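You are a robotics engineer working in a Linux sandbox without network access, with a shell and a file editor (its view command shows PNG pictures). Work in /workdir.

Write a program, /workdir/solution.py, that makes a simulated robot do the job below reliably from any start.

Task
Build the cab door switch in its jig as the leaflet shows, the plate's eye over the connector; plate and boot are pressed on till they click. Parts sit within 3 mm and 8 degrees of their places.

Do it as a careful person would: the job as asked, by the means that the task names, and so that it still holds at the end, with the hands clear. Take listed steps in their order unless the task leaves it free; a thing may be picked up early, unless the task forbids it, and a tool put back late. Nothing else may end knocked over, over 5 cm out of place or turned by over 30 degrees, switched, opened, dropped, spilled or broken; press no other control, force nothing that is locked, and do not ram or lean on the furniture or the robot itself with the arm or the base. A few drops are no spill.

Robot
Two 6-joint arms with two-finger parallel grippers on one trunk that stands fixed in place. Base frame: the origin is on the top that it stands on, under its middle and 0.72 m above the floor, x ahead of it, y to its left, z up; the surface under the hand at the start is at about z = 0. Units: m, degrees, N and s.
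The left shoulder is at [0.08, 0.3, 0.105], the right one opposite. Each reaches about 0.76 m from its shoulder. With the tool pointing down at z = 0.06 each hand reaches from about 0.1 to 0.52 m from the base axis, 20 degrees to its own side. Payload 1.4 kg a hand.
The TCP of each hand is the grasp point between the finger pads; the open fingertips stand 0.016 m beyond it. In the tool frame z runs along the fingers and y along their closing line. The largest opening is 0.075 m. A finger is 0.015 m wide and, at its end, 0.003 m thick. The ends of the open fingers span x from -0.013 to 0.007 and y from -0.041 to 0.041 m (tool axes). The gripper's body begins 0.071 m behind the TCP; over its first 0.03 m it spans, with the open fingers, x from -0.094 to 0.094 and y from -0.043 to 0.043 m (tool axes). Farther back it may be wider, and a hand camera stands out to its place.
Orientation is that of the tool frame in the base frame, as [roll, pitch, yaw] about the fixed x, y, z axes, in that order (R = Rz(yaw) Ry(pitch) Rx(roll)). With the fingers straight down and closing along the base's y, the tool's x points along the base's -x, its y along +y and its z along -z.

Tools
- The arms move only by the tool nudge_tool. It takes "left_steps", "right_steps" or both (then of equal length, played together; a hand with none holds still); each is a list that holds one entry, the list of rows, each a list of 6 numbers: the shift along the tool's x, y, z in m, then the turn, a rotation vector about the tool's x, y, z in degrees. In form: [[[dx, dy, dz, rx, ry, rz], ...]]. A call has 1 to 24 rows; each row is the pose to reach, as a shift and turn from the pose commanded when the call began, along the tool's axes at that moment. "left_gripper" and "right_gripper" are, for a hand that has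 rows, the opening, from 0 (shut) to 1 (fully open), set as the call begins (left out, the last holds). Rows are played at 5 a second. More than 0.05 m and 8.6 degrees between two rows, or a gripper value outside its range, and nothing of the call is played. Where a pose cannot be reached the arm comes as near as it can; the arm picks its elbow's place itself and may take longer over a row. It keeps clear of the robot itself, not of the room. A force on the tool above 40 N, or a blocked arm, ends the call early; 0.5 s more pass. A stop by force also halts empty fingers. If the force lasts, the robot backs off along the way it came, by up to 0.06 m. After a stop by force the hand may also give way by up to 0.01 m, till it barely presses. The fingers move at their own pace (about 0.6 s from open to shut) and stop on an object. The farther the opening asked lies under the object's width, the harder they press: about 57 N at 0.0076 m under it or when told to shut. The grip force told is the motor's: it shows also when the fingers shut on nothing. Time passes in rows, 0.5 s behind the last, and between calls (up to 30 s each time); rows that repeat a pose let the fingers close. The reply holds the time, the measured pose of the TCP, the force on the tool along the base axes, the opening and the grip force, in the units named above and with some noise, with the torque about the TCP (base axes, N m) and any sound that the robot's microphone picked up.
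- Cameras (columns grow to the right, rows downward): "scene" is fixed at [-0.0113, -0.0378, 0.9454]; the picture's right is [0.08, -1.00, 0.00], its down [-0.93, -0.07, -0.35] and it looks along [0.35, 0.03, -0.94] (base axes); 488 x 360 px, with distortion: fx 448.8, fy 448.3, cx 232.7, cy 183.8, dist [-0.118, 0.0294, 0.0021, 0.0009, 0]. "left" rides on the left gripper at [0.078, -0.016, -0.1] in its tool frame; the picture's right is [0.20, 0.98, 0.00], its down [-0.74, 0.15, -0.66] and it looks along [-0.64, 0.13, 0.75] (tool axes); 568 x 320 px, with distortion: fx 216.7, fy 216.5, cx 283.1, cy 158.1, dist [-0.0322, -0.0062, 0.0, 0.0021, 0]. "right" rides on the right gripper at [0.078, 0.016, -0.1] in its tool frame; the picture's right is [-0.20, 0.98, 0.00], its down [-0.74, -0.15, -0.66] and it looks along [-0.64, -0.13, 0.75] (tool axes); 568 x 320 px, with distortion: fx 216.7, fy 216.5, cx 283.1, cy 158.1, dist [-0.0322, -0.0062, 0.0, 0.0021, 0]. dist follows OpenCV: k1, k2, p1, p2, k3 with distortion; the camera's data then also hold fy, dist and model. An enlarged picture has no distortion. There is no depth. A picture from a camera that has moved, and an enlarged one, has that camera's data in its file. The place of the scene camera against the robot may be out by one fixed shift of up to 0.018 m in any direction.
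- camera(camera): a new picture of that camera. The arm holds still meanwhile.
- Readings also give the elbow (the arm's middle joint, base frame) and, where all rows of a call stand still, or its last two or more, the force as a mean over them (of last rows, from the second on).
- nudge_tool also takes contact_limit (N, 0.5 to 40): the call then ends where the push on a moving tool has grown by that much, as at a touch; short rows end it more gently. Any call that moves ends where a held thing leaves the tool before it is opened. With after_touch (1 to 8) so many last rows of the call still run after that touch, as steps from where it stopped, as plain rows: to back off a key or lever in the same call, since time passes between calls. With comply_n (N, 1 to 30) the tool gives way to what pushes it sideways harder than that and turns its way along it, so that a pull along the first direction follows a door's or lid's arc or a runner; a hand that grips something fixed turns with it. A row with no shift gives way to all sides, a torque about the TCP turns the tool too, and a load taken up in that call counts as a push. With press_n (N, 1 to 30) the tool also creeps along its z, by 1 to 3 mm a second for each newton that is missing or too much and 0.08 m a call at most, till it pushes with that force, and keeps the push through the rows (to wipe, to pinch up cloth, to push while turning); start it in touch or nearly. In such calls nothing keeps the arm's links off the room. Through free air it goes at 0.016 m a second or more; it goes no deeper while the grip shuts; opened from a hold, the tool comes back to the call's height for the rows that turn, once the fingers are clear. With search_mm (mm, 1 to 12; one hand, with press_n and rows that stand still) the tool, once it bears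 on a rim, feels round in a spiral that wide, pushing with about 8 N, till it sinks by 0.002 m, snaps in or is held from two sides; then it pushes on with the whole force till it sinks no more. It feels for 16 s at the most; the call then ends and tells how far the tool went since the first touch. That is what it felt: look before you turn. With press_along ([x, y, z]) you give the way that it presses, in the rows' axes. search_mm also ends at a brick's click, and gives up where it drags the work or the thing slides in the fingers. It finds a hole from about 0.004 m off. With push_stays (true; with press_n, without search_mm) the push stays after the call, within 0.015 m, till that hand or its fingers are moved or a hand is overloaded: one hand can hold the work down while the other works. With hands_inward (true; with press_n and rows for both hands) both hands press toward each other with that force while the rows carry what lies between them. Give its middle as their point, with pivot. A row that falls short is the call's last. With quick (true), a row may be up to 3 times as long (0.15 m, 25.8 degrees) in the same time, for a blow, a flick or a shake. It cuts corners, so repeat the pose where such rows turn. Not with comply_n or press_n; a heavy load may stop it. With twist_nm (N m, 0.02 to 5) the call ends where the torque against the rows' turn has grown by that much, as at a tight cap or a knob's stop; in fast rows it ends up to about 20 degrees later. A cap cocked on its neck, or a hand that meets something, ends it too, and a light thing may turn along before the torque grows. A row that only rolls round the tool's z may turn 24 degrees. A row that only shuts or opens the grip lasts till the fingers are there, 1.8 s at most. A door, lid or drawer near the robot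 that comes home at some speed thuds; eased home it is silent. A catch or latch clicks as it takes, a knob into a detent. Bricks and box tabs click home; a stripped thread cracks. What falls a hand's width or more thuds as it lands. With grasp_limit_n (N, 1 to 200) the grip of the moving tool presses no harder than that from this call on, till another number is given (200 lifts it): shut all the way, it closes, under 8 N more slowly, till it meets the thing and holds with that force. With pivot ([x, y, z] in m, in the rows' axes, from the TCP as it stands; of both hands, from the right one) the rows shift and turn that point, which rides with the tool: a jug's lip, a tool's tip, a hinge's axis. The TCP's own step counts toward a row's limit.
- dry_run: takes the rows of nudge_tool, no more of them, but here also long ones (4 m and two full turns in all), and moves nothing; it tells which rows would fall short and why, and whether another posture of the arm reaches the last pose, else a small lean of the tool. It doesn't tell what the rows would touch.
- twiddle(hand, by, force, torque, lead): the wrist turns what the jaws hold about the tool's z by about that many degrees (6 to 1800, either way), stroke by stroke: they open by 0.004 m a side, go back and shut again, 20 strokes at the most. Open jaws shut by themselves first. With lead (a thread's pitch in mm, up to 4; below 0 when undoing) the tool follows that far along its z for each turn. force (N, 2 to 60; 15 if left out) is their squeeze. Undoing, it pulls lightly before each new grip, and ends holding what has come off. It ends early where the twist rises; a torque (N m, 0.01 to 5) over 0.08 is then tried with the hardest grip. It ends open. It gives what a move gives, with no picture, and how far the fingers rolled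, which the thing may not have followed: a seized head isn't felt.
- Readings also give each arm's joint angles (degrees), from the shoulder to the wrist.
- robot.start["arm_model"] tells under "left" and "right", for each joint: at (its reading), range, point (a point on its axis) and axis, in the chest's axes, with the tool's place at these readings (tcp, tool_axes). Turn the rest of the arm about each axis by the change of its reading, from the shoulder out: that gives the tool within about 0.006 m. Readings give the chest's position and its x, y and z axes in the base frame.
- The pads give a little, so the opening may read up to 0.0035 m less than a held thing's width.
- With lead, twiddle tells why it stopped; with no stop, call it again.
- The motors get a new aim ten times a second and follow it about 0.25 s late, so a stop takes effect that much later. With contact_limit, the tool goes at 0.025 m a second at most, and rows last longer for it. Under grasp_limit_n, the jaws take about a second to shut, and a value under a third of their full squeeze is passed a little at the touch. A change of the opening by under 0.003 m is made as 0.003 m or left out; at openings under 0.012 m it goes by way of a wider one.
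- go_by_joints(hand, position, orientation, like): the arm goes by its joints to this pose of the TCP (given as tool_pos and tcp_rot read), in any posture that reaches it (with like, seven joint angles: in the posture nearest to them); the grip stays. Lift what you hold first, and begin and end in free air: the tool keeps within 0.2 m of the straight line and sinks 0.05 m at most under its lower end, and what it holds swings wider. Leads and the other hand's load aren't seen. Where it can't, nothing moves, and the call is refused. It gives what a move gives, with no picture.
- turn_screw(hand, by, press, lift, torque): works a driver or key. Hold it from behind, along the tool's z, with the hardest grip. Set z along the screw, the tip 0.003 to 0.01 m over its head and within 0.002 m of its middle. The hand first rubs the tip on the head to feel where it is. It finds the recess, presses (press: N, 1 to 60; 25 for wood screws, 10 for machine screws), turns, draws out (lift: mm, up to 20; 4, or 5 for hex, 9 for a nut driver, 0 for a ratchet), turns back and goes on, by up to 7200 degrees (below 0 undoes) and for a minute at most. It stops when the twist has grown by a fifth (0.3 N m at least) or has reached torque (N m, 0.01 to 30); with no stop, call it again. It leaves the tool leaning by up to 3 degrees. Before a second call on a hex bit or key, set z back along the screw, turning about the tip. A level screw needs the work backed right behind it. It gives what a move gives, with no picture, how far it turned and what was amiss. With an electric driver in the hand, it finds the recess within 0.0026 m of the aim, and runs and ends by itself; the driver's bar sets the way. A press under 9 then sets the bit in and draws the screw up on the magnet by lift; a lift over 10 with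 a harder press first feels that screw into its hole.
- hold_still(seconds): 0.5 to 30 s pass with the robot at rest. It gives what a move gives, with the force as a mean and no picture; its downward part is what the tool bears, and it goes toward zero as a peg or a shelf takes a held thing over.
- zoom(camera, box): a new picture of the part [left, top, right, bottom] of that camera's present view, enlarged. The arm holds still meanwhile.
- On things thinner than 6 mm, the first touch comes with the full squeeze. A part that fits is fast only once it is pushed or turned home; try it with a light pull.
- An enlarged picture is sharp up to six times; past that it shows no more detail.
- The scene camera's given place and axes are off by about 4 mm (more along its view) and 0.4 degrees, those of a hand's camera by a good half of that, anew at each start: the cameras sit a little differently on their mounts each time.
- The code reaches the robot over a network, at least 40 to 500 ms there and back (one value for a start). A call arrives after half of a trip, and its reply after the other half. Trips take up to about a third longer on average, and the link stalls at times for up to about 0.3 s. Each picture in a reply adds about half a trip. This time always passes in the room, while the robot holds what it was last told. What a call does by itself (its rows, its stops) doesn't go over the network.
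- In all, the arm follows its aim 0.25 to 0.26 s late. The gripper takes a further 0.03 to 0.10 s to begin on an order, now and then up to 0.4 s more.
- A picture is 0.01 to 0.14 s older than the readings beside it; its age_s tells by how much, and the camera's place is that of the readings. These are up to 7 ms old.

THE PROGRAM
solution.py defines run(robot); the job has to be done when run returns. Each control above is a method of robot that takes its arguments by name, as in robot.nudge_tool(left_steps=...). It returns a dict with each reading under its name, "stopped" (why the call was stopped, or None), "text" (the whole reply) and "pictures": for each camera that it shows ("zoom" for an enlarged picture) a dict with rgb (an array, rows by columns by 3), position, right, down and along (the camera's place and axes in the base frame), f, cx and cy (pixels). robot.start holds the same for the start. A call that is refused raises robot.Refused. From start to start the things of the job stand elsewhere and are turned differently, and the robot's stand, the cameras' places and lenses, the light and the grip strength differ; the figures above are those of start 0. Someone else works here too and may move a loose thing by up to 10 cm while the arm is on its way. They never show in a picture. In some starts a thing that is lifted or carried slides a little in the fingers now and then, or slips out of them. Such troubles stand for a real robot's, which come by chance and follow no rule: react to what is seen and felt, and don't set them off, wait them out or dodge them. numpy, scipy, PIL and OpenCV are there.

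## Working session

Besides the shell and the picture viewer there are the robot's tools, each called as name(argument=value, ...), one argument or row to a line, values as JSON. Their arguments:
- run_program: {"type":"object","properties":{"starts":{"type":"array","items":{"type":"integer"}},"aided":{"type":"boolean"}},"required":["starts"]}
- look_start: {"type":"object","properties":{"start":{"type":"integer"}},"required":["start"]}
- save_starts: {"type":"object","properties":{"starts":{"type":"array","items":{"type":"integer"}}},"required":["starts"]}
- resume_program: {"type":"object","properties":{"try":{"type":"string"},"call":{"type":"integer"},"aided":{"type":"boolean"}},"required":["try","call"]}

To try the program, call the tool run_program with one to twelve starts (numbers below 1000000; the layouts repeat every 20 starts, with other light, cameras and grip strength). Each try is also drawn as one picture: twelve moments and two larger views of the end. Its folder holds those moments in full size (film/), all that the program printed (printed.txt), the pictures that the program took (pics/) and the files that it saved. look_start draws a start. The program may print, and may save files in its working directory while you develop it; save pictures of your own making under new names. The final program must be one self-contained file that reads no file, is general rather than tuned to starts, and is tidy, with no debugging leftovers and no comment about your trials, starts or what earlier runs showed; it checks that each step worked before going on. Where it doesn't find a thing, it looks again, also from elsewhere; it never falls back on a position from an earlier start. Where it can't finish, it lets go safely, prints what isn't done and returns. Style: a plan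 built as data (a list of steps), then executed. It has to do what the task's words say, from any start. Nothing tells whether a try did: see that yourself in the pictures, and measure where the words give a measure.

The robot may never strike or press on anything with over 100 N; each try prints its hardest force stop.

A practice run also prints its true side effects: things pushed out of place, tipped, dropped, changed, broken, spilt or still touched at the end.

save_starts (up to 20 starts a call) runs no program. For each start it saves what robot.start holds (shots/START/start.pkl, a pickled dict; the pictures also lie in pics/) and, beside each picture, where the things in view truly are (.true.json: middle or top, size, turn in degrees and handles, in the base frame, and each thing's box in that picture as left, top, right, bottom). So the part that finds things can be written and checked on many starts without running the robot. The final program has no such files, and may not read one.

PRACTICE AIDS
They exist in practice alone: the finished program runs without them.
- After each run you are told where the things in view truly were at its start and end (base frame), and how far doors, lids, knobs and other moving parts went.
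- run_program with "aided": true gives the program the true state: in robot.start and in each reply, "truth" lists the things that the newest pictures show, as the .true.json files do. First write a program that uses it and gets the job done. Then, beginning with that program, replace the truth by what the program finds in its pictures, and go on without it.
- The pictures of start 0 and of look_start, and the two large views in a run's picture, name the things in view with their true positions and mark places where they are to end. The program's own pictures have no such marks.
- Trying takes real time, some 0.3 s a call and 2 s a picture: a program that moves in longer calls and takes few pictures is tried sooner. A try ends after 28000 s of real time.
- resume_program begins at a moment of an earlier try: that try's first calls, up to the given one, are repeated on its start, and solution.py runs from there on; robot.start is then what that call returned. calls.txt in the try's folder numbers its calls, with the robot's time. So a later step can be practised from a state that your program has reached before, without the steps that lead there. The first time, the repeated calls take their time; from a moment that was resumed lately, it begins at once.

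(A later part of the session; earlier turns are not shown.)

View /workdir/tmp/m0.png

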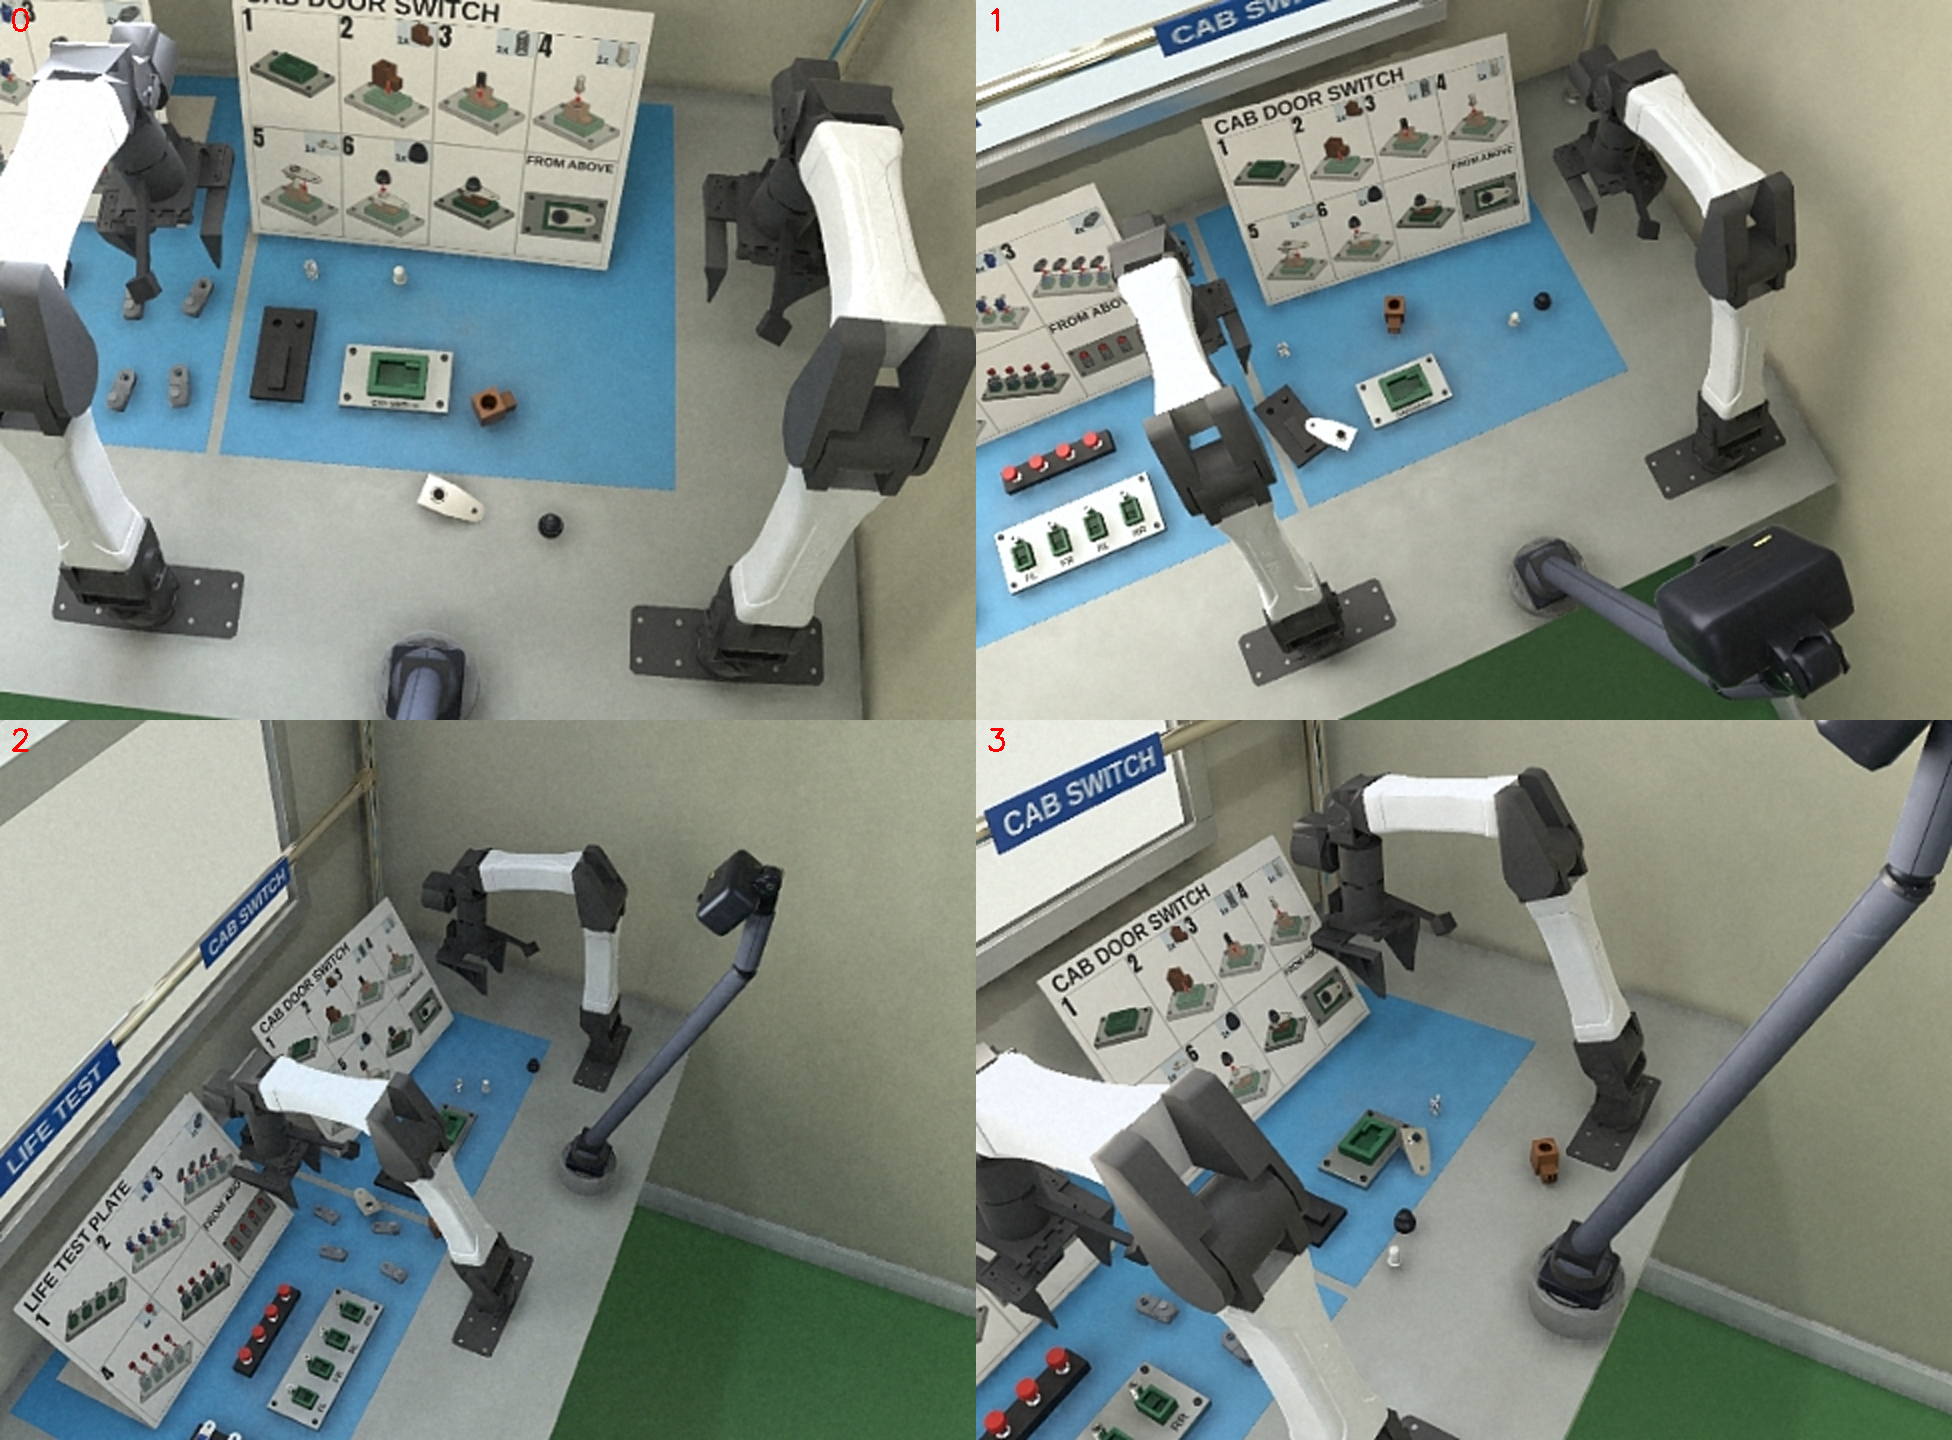

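View /workdir/tmp/m1.png

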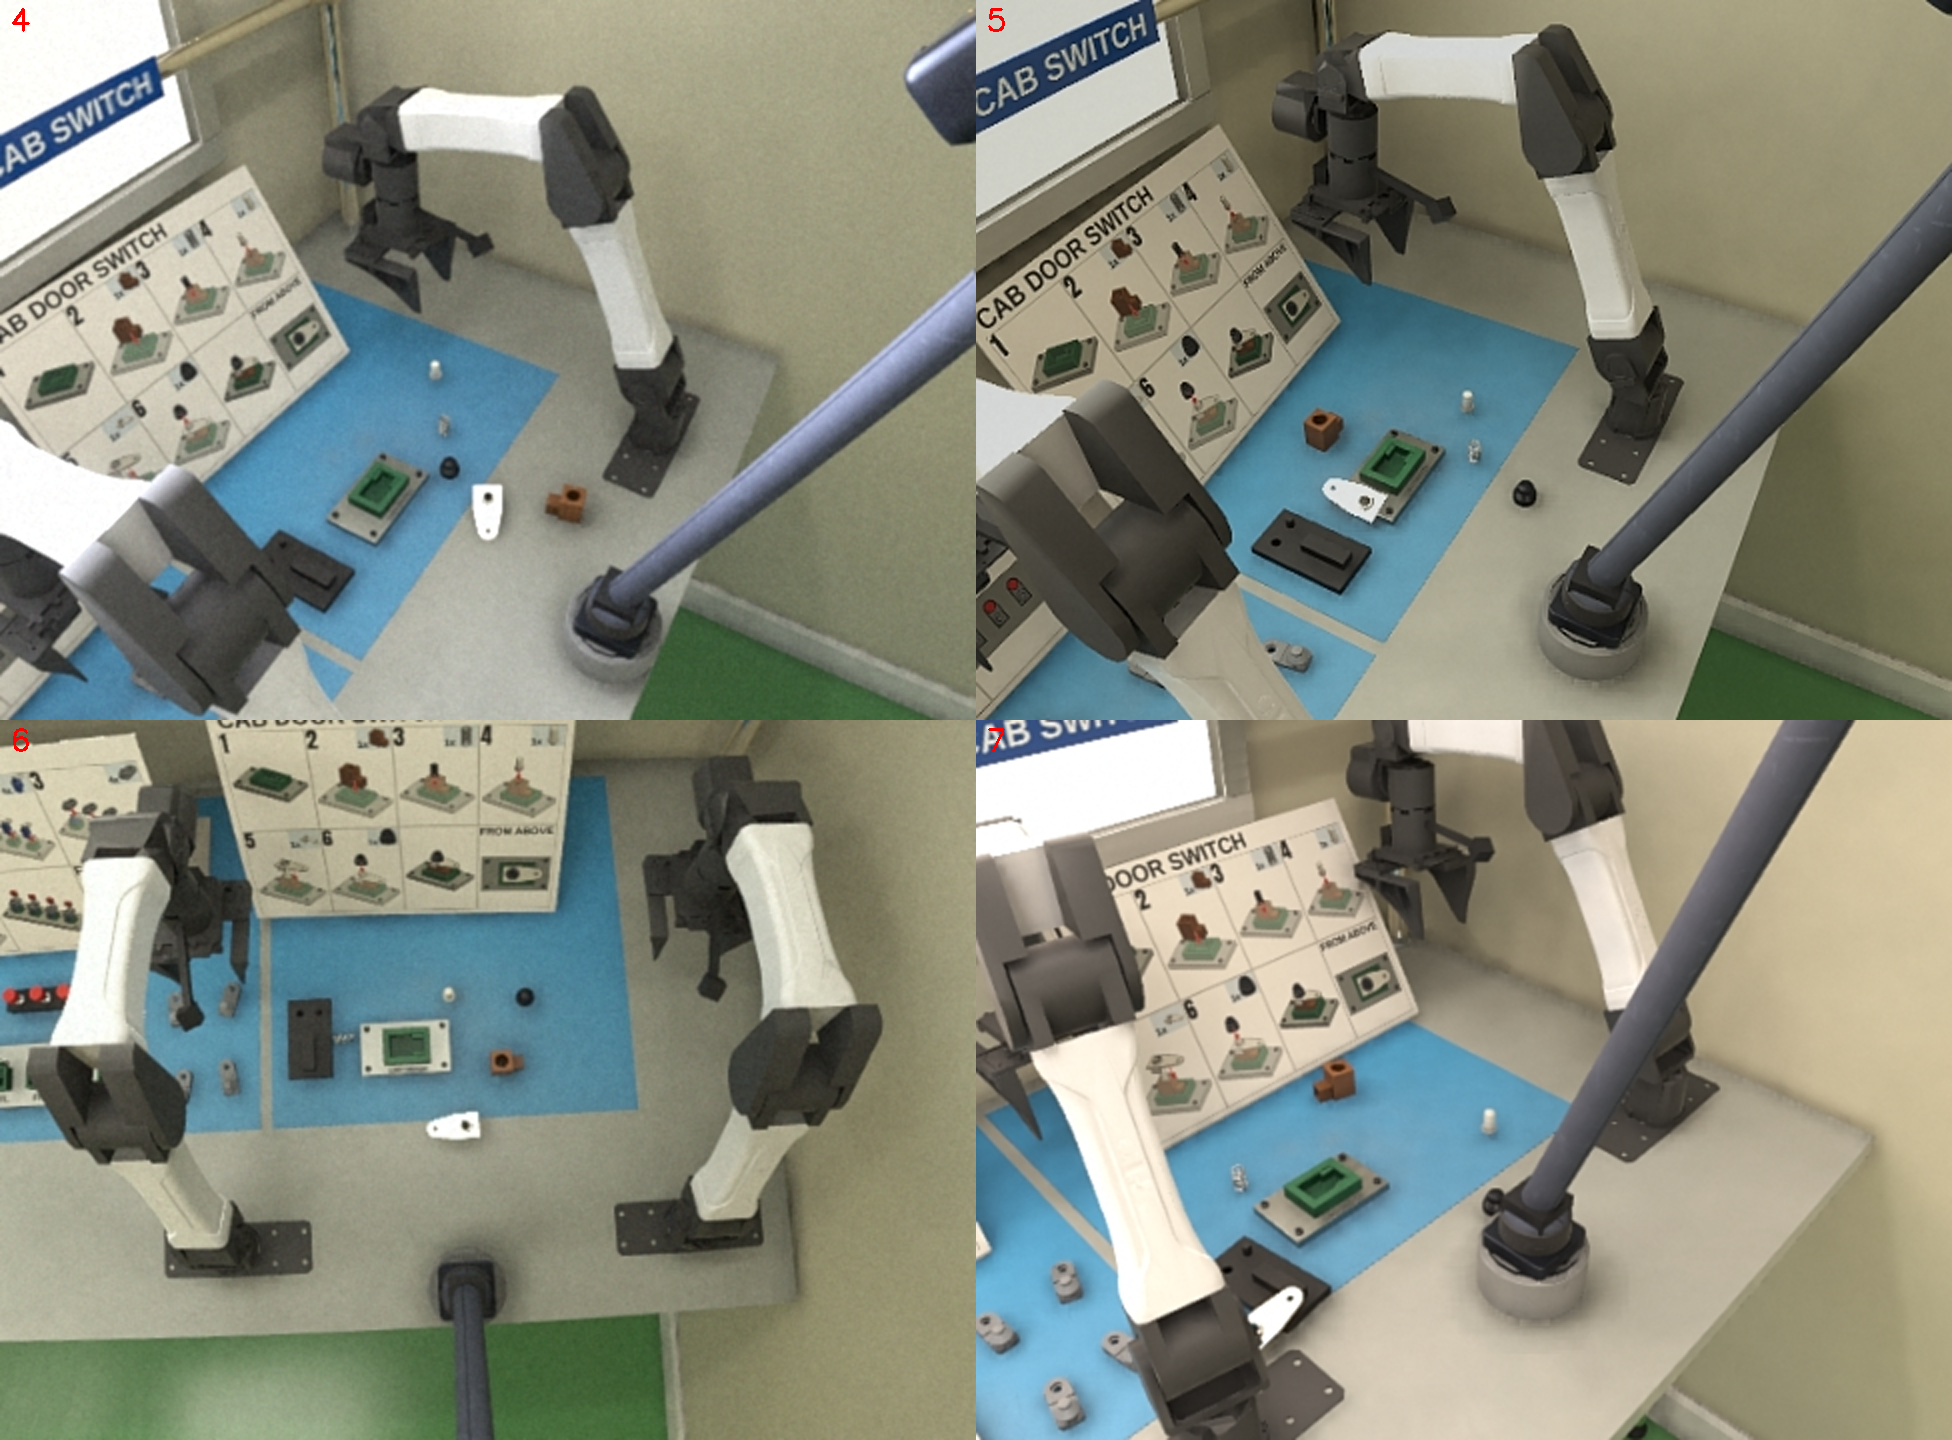

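View /workdir/tmp/m2.png

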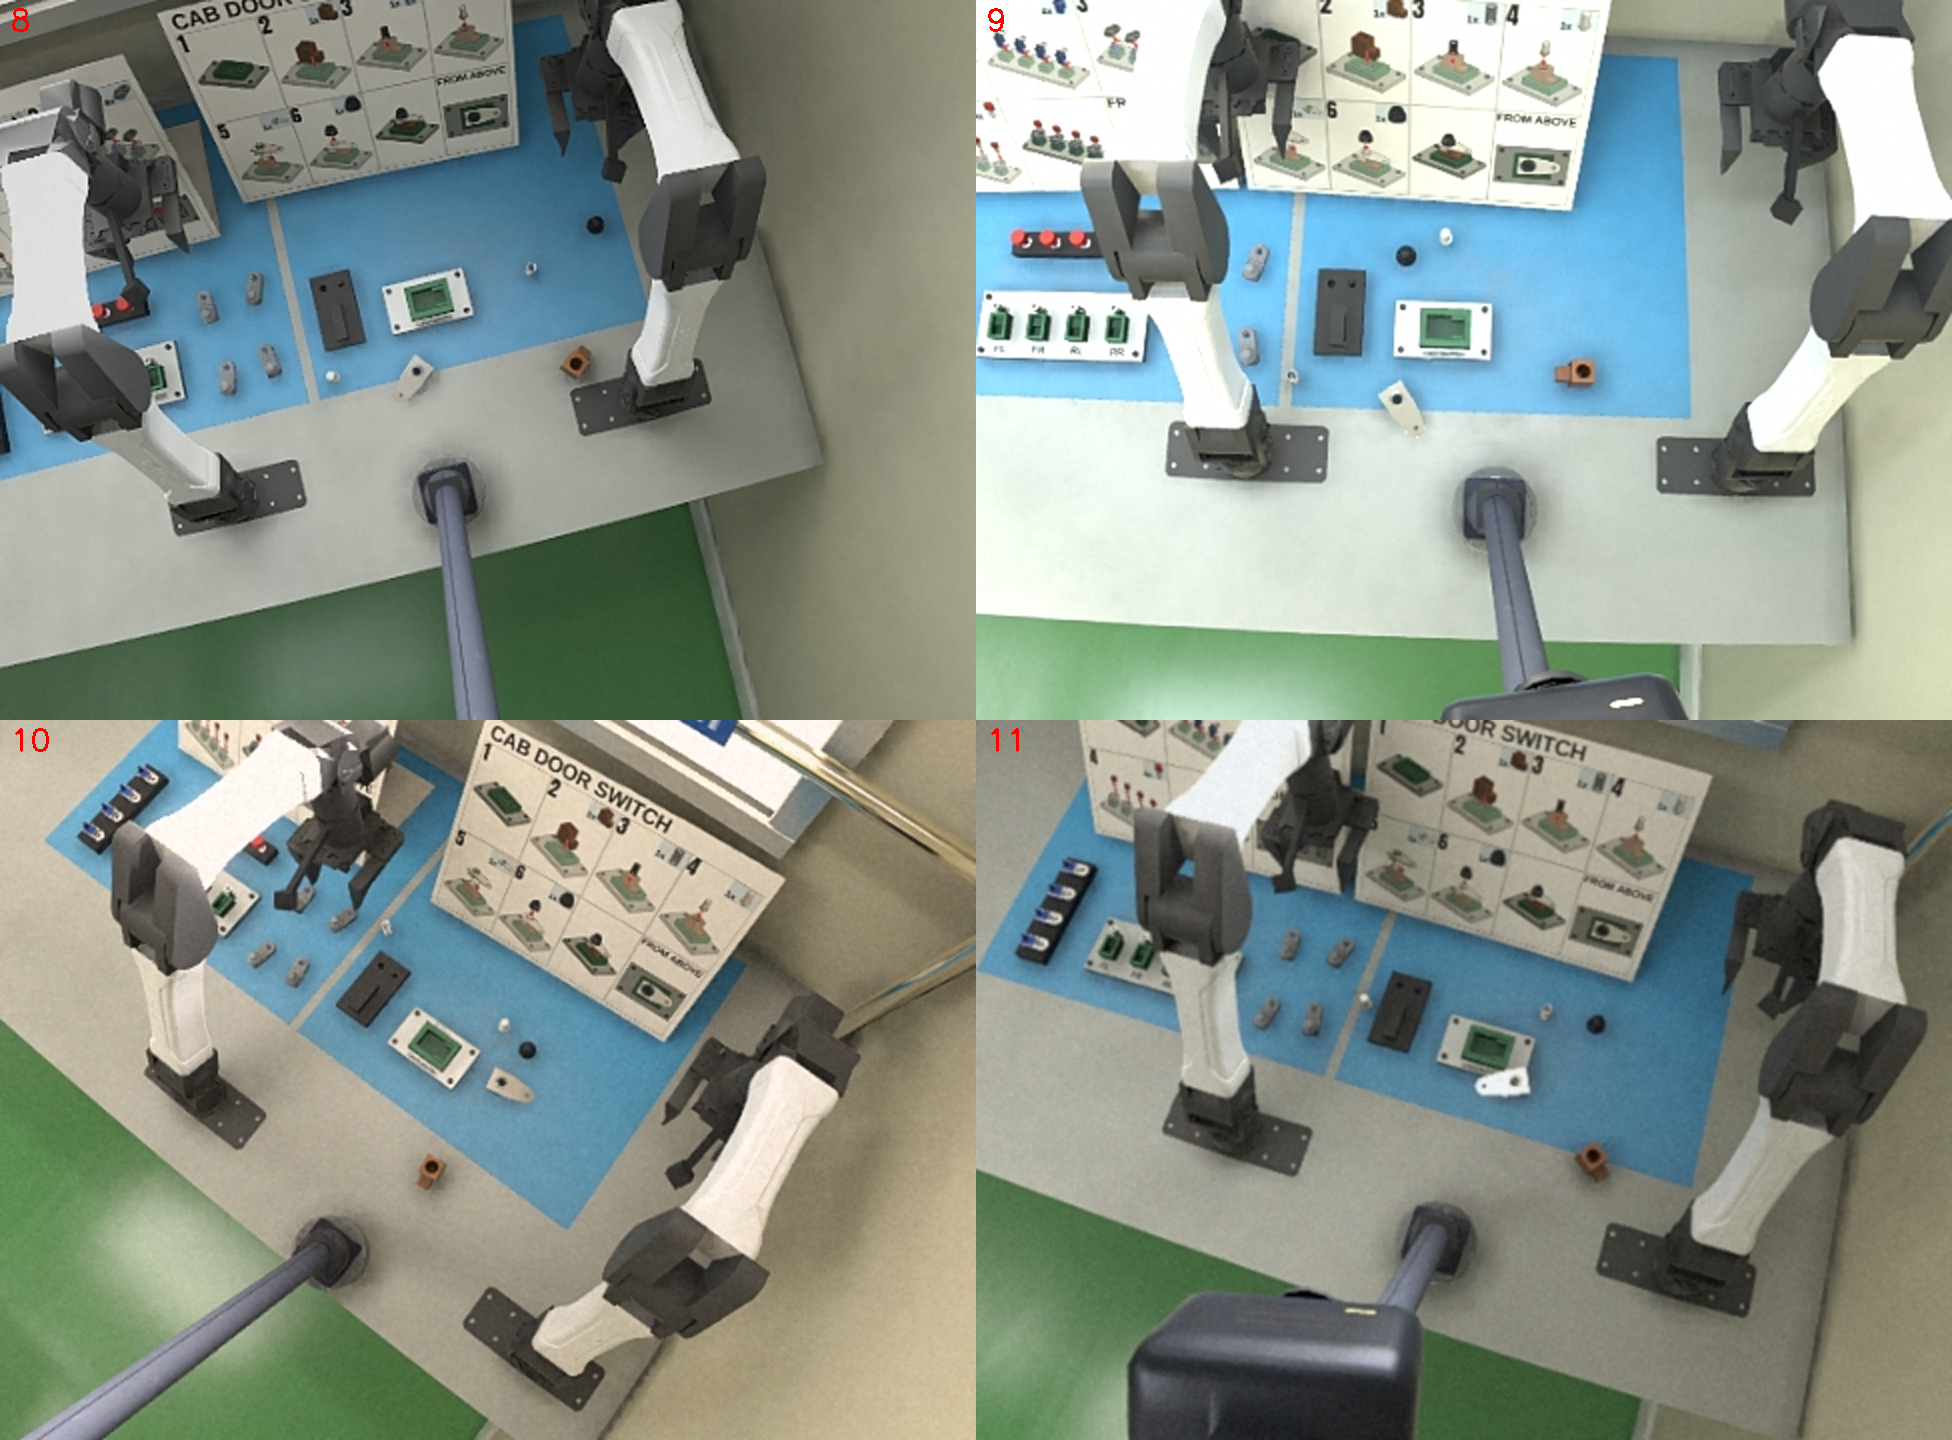

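View /workdir/tmp/m3.png

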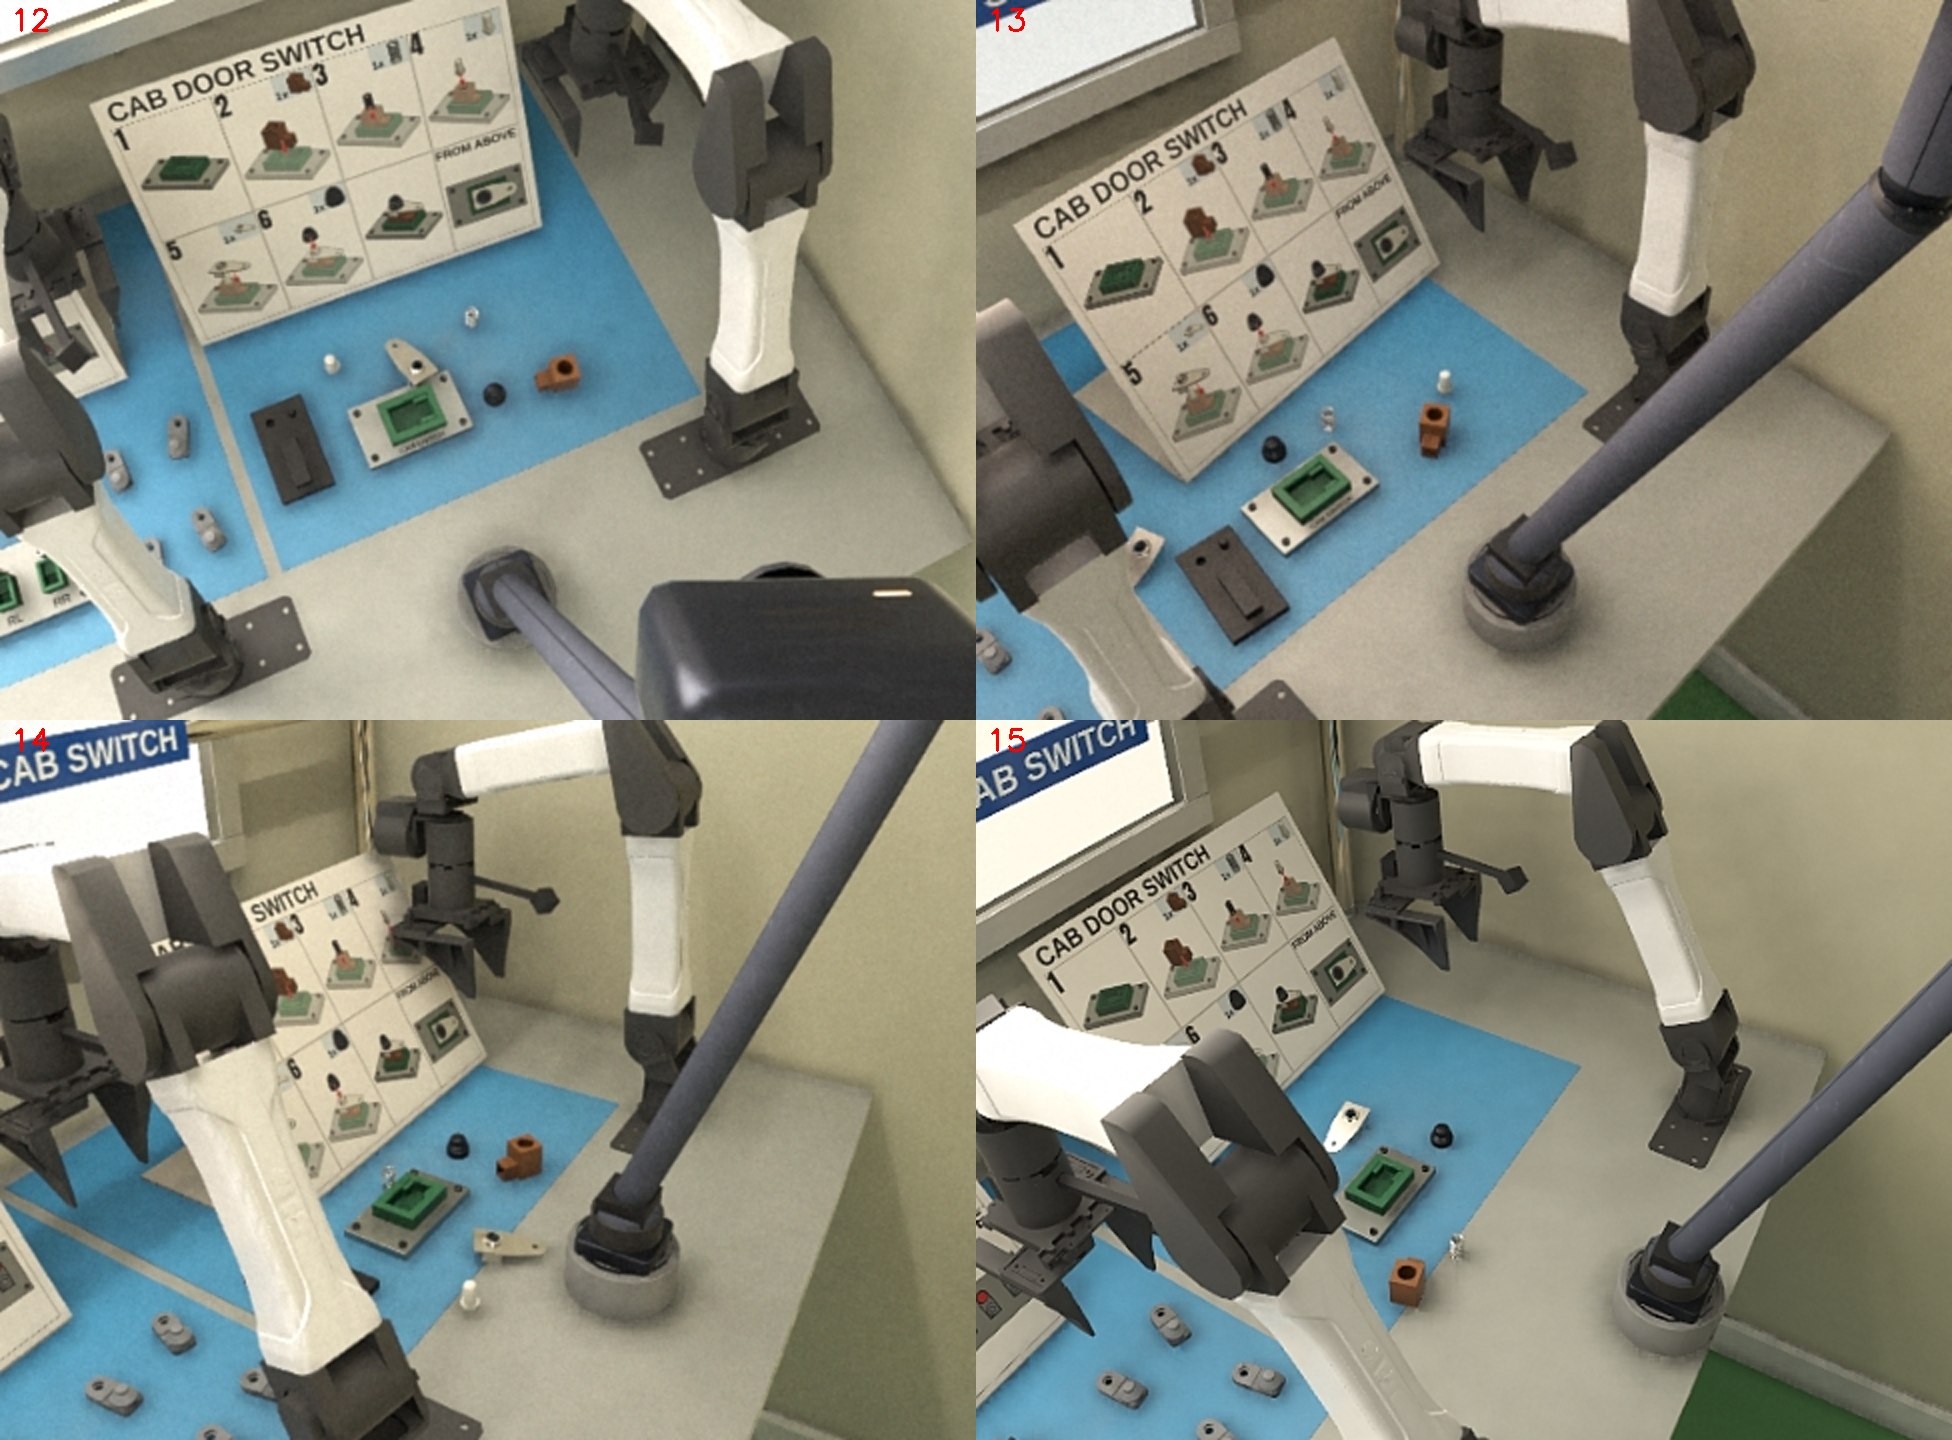

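View /workdir/tmp/m4.png

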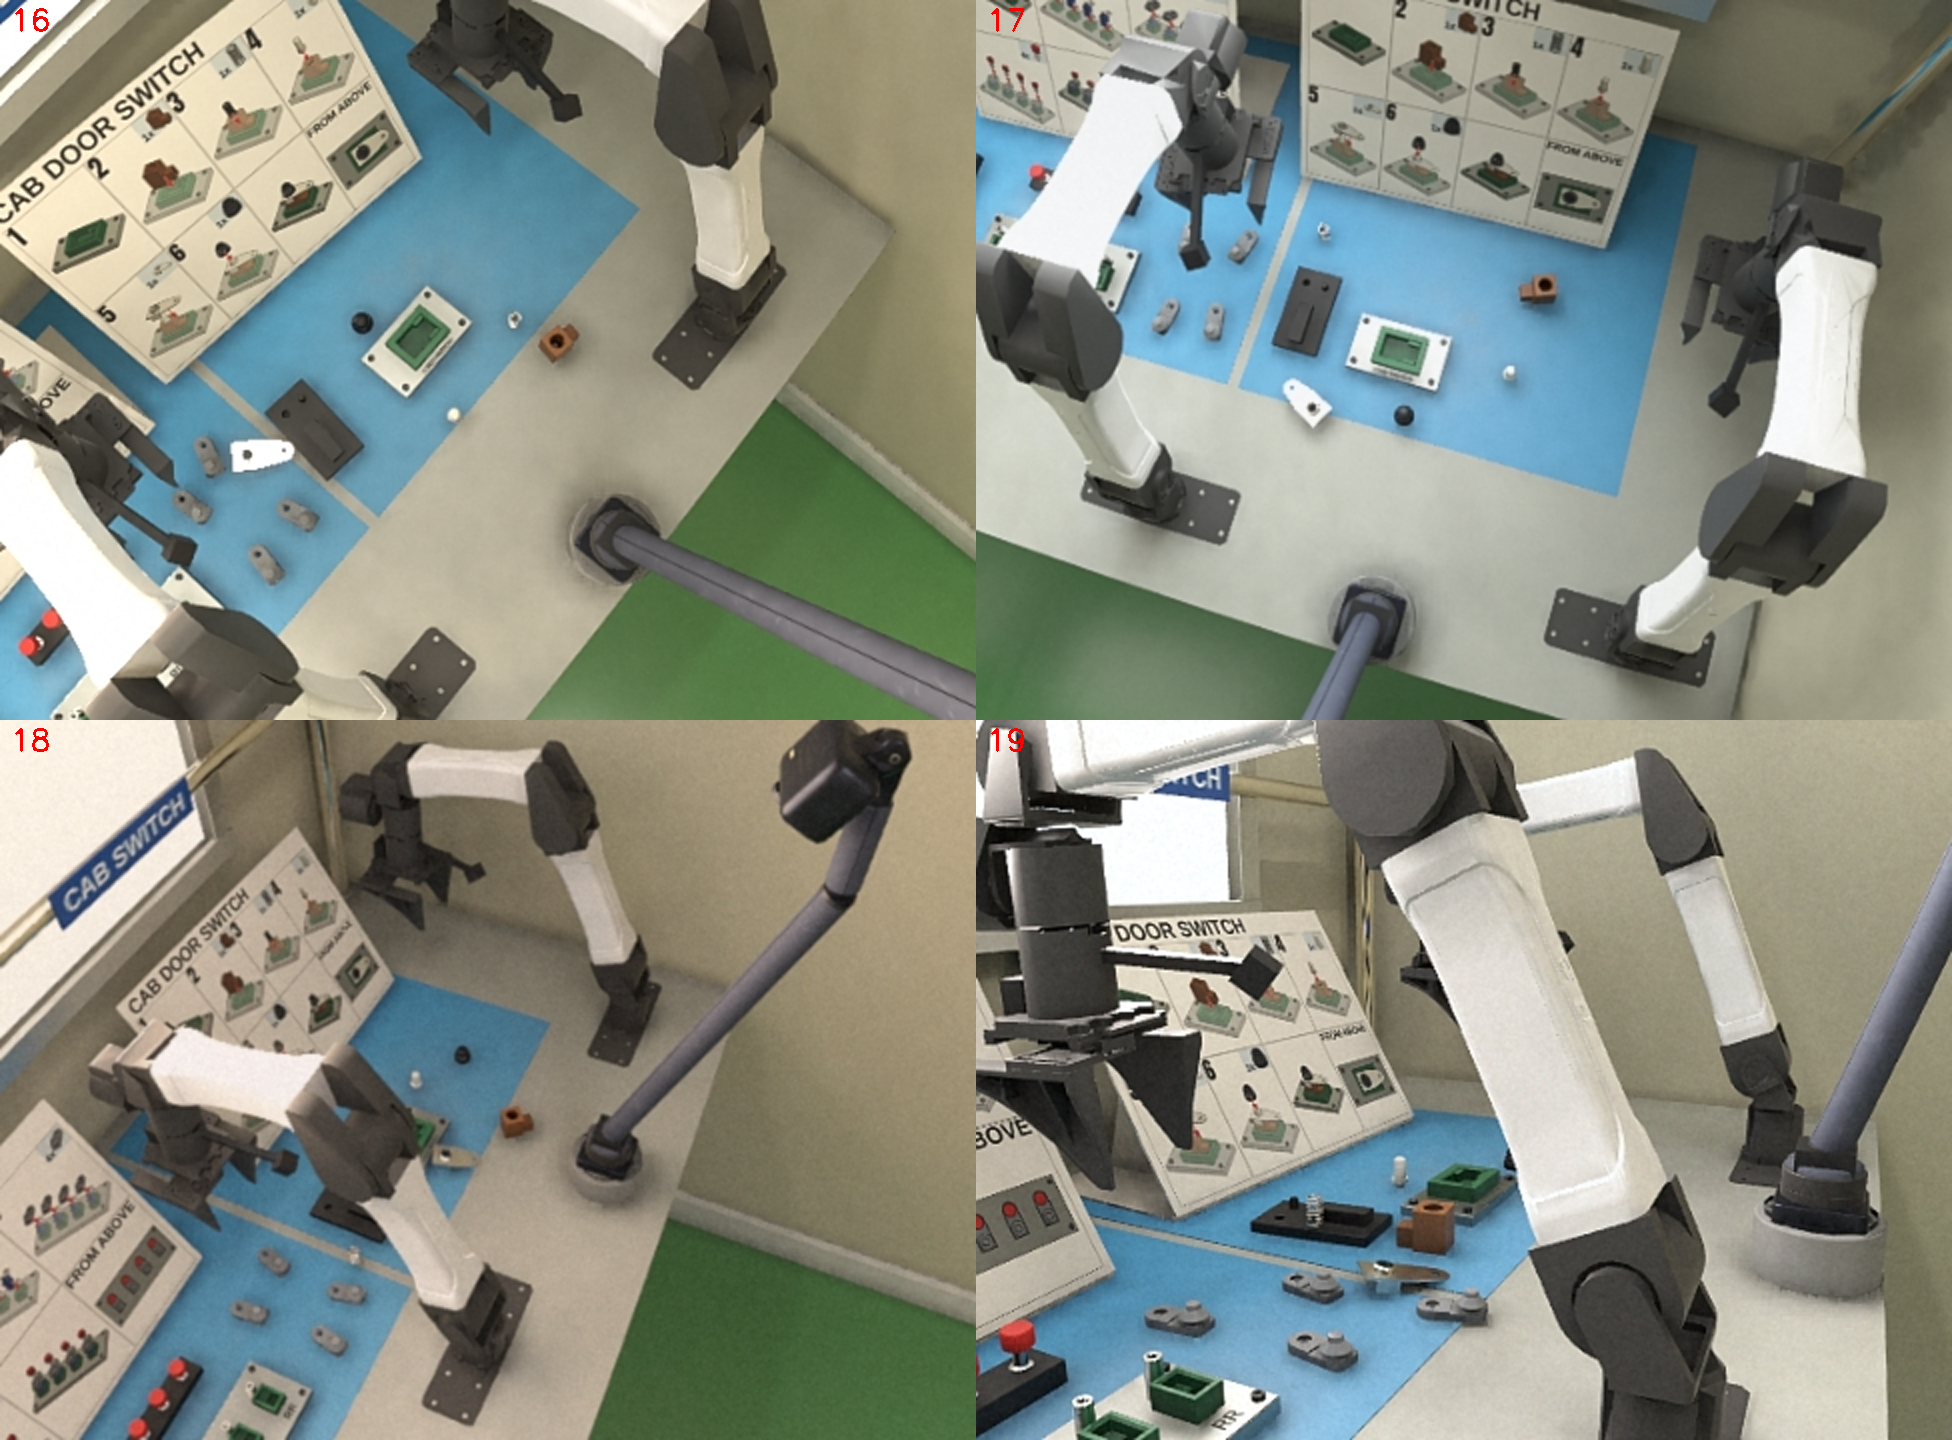

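```bash
cd /workdir; cat > solution.py <<'E'
import numpy as np, cv2, pickle
def proj(p,X):
    d=np.asarray(X,float)-p['position']
    x,y=d@p['right']/(d@p['along']),d@p['down']/(d@p['along'])
    k=p.get('dist',[0]*5); r2=x*x+y*y
    s=1+k[0]*r2+k[1]*r2*r2
    return p['cx']+p['f']*x*s, p['cy']+p['f']*y*s
def run(robot):
    p=robot.start['pictures']['scene']
    out=[]
    for t in robot.start['truth']:
        print(t)
    for t in robot.start['truth']:
        if t['name'] in ('brown switch housing','coil spring','white plunger','steel switch plate','black rubber boot','small kit board'):
            u,v=proj(p,t['centre'])
            r=robot.zoom(camera='scene',box=[u-30,v-22,u+30,v+22])
            z=r['pictures']['zoom']
            print(t['name'],{k:(v if k!='rgb' else v.shape) for k,v in z.items()}, r.get('clock'))
    print(r['text'])
    for b in ([60,40,160,115],[110,30,210,105],[160,10,260,85],[190,0,290,75],[70,100,170,175],[120,85,220,160],[170,65,270,140],[165,175,245,235]):
        r=robot.zoom(camera='scene',box=b)
E
```

```text
(no output)
```

run_program(
  starts=[12],
  aided=true,
)

```text
start 12: the program ran to its end; ended at 3 s after 14 calls; force stops 0; side effects: none; picture: runs/003_start12/film.png
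truly, at the start (base frame, m): brown switch housing middle [0.197, -0.151, 0.018], turned 81.0 degrees; coil spring middle [0.3, -0.094, 0.013], turned -131.0 degrees; white plunger middle [0.309, 0.071, 0.015], turned 145.0 degrees; steel switch plate middle [0.282, -0.009, 0.009], turned 17.0 degrees; black rubber boot middle [0.208, -0.081, 0.011], turned 165.0 degrees; grey switch cover middle [0.301, 0.256, 0.008], turned -16.0 degrees; grey switch cover middle [0.292, 0.331, 0.008], turned 6.0 degrees; red thumb screw middle [0.318, 0.44, 0.024], turned -90.0 degrees; red thumb screw middle [0.318, 0.48, 0.024], turned -90.0 degrees; leaflet middle [0.487, 0.5, 0.133], turned -90.0 degrees; grey switch cover middle [0.191, 0.258, 0.008], turned 11.0 degrees; screw holder middle [0.318, 0.5, 0.008], turned -90.0 degrees; grey switch cover middle [0.182, 0.323, 0.008], turned -10.0 degrees; small kit board middle [0.238, 0.145, 0.011], turned -90.0 degrees; red thumb screw middle [0.318, 0.52, 0.024], turned -90.0 degrees; leaflet middle [0.482, -0.013, 0.133], turned -92.0 degrees
truly, at the end (base frame, m): brown switch housing middle [0.197, -0.151, 0.018], turned 81.0 degrees; coil spring middle [0.3, -0.094, 0.013], turned -131.0 degrees; white plunger middle [0.309, 0.071, 0.015], turned 145.0 degrees; steel switch plate middle [0.282, -0.009, 0.009], turned 17.0 degrees; black rubber boot middle [0.208, -0.081, 0.011], turned 165.0 degrees; grey switch cover middle [0.301, 0.256, 0.008], turned -16.0 degrees; grey switch cover middle [0.292, 0.331, 0.008], turned 6.0 degrees; red thumb screw middle [0.318, 0.44, 0.024], turned -90.0 degrees; red thumb screw middle [0.318, 0.48, 0.024], turned -90.0 degrees; leaflet middle [0.487, 0.5, 0.133], turned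 -90.0 degrees; grey switch cover middle [0.191, 0.258, 0.008], turned 11.0 degrees; screw holder middle [0.318, 0.5, 0.008], turned -90.0 degrees; grey switch cover middle [0.182, 0.323, 0.008], turned -10.0 degrees; small kit board middle [0.238, 0.145, 0.011], turned -90.0 degrees; red thumb screw middle [0.318, 0.52, 0.024], turned -90.0 degrees; leaflet middle [0.482, -0.013, 0.133], turned -92.0 degrees
, 'yaw': 11.0, 'tilt': 0, 'foot_top_z': [0.0, 0.015]}
{'name': 'screw holder', 'centre': [0.318, 0.5, 0.008], 'size': [0.16, 0.032, 0.016], 'yaw': -90.0, 'tilt': 0, 'foot_top_z': [0.0, 0.016]}
{'name': 'grey switch cover', 'centre': [0.182, 0.323, 0.008], 'size': [0.05, 0.022, 0.015], 'yaw': -10.0, 'tilt': 0, 'foot_top_z': [0.0, 0.015]}
{'name': 'small kit board', 'centre': [0.238, 0.145, 0.011], 'size': [0.06, 0.11, 0.022], 'yaw': -90.0, 'tilt': 0, 'foot_top_z': [0.0, 0.022]}
{'name': 'red thumb screw', 'centre': [0.318, 0.52, 0.024], 'size': [0.02, 0.02, 0.037], 'yaw': -90.0, 'tilt': 0, 'foot_top_z': [0.005, 0.042]}
{'name': 'leaflet', 'centre': [0.482, -0.013, 0.133], 'size': [0.42, 0.193, 0.265], 'yaw': -92.0, 'tilt': 0, 'foot_top_z': [0.0, 0.265]}
brown switch housing {'position': array([-0.08  ,  0.0834,  0.9482]), 'right': array([-0.3976, -0.9176,  0.    ]), 'down': array([-0.8569,  0.3712, -0.3577]), 'along': array([ 0.3282, -0.1422, -0.9338]), 'f': 3633.5, 'cx': -141.0, 'cy': 148.8, 'age_s': 0.084, 'rgb': (360, 488, 3)} None
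coil spring {'position': array([-0.08  ,  0.0834,  0.9482]), 'right': array([-0.3976, -0.9176,  0.    ]), 'down': array([-0.8569,  0.3712, -0.3577]), 'along': array([ 0.3282, -0.1422, -0.9338]), 'f': 3644.3, 'cx': 202.4, 'cy': 383.2, 'age_s': 0.073, 'rgb': (360, 488, 3)} None
white plunger {'position': array([-0.08  ,  0.0834,  0.9482]), 'right': array([-0.3976, -0.9176,  0.    ]), 'down': array([-0.8569,  0.3712, -0.3577]), 'along': array([ 0.3282, -0.1422, -0.9338]), 'f': 3617.4, 'cx': 763.4, 'cy': 194.9, 'age_s': 0.073, 'rgb': (360, 488, 3)} None
steel switch plate {'position': array([-0.08  ,  0.0834,  0.9482]), 'right': array([-0.3976, -0.9176,  0.    ]), 'down': array([-0.8569,  0.3712, -0.3577]), 'along': array([ 0.3282, -0.1422, -0.9338]), 'f': 3639.0, 'cx': 458.0, 'cy': 211.0, 'age_s': 0.119, 'rgb': (360, 488, 3)} None
black rubber boot {'position': array([-0.08  ,  0.0834,  0.9482]), 'right': array([-0.3976, -0.9176,  0.    ]), 'down': array([-0.8569,  0.3712, -0.3577]), 'along': array([ 0.3282, -0.1422, -0.9338]), 'f': 3644.3, 'cx': 110.6, 'cy': 78.8, 'age_s': 0.118, 'rgb': (360, 488, 3)} None
small kit board {'position': array([-0.08  ,  0.0834,  0.9482]), 'right': array([-0.3976, -0.9176,  0.    ]), 'down': array([-0.8569,  0.3712, -0.3577]), 'along': array([ 0.3282, -0.1422, -0.9338]), 'f': 3590.7, 'cx': 922.8, 'cy': -137.8, 'age_s': 0.071, 'rgb': (360, 488, 3)} None
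8.00 times; it has an f, cx and cy of its own
```

```bash
cd /workdir; ls runs/003_start12 runs/003_start12/pics; cat runs/003_start12/calls.txt | head -5; cat > tmp/tile.py <<'E'
import sys,cv2,numpy as np
def tile(ims,cols,names=None):
    h=max(i.shape[0] for i in ims); w=max(i.shape[1] for i in ims)
    rows=(len(ims)+cols-1)//cols
    out=np.zeros((rows*h,cols*w,3),np.uint8)
    for k,i in enumerate(ims):
        out[k//cols*h:k//cols*h+i.shape[0],k%cols*w:k%cols*w+i.shape[1]]=i
        if names: cv2.putText(out,names[k],(k%cols*w+3,k//cols*h+14),0,0.5,(0,0,255),1)
    return out
if __name__=='__main__':
    o=sys.argv[1]; cols=int(sys.argv[2]); sc=float(sys.argv[3]); fs=sys.argv[4:]
    ims=[cv2.resize(cv2.imread(f),None,fx=sc,fy=sc,interpolation=cv2.INTER_AREA if sc<1 else cv2.INTER_CUBIC) for f in fs]
    cv2.imwrite(o,tile(ims,cols,[f.split('/')[-1][:-4] for f in fs]))
E
python3 tmp/tile.py tmp/a.png 4 1 runs/003_start12/pics/*zoom*.png
```

```text
runs/003_start12:
calls.txt
film
film.png
pics
printed.txt
solution.py

runs/003_start12/pics:
000_left.json
000_left.png
000_right.json
000_right.png
000_scene.json
000_scene.png
001_zoom.json
001_zoom.png
002_zoom.json
002_zoom.png
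003_zoom.json
003_zoom.png
004_zoom.json
004_zoom.png
005_zoom.json
005_zoom.png
006_zoom.json
006_zoom.png
007_zoom.json
007_zoom.png
008_zoom.json
008_zoom.png
009_zoom.json
009_zoom.png
010_zoom.json
010_zoom.png
011_zoom.json
011_zoom.png
012_zoom.json
012_zoom.png
013_zoom.json
013_zoom.png
014_zoom.json
014_zoom.png
1 0.1 s zoom
2 0.3 s zoom
3 0.5 s zoom
4 0.7 s zoom
5 0.9 s zoom
```

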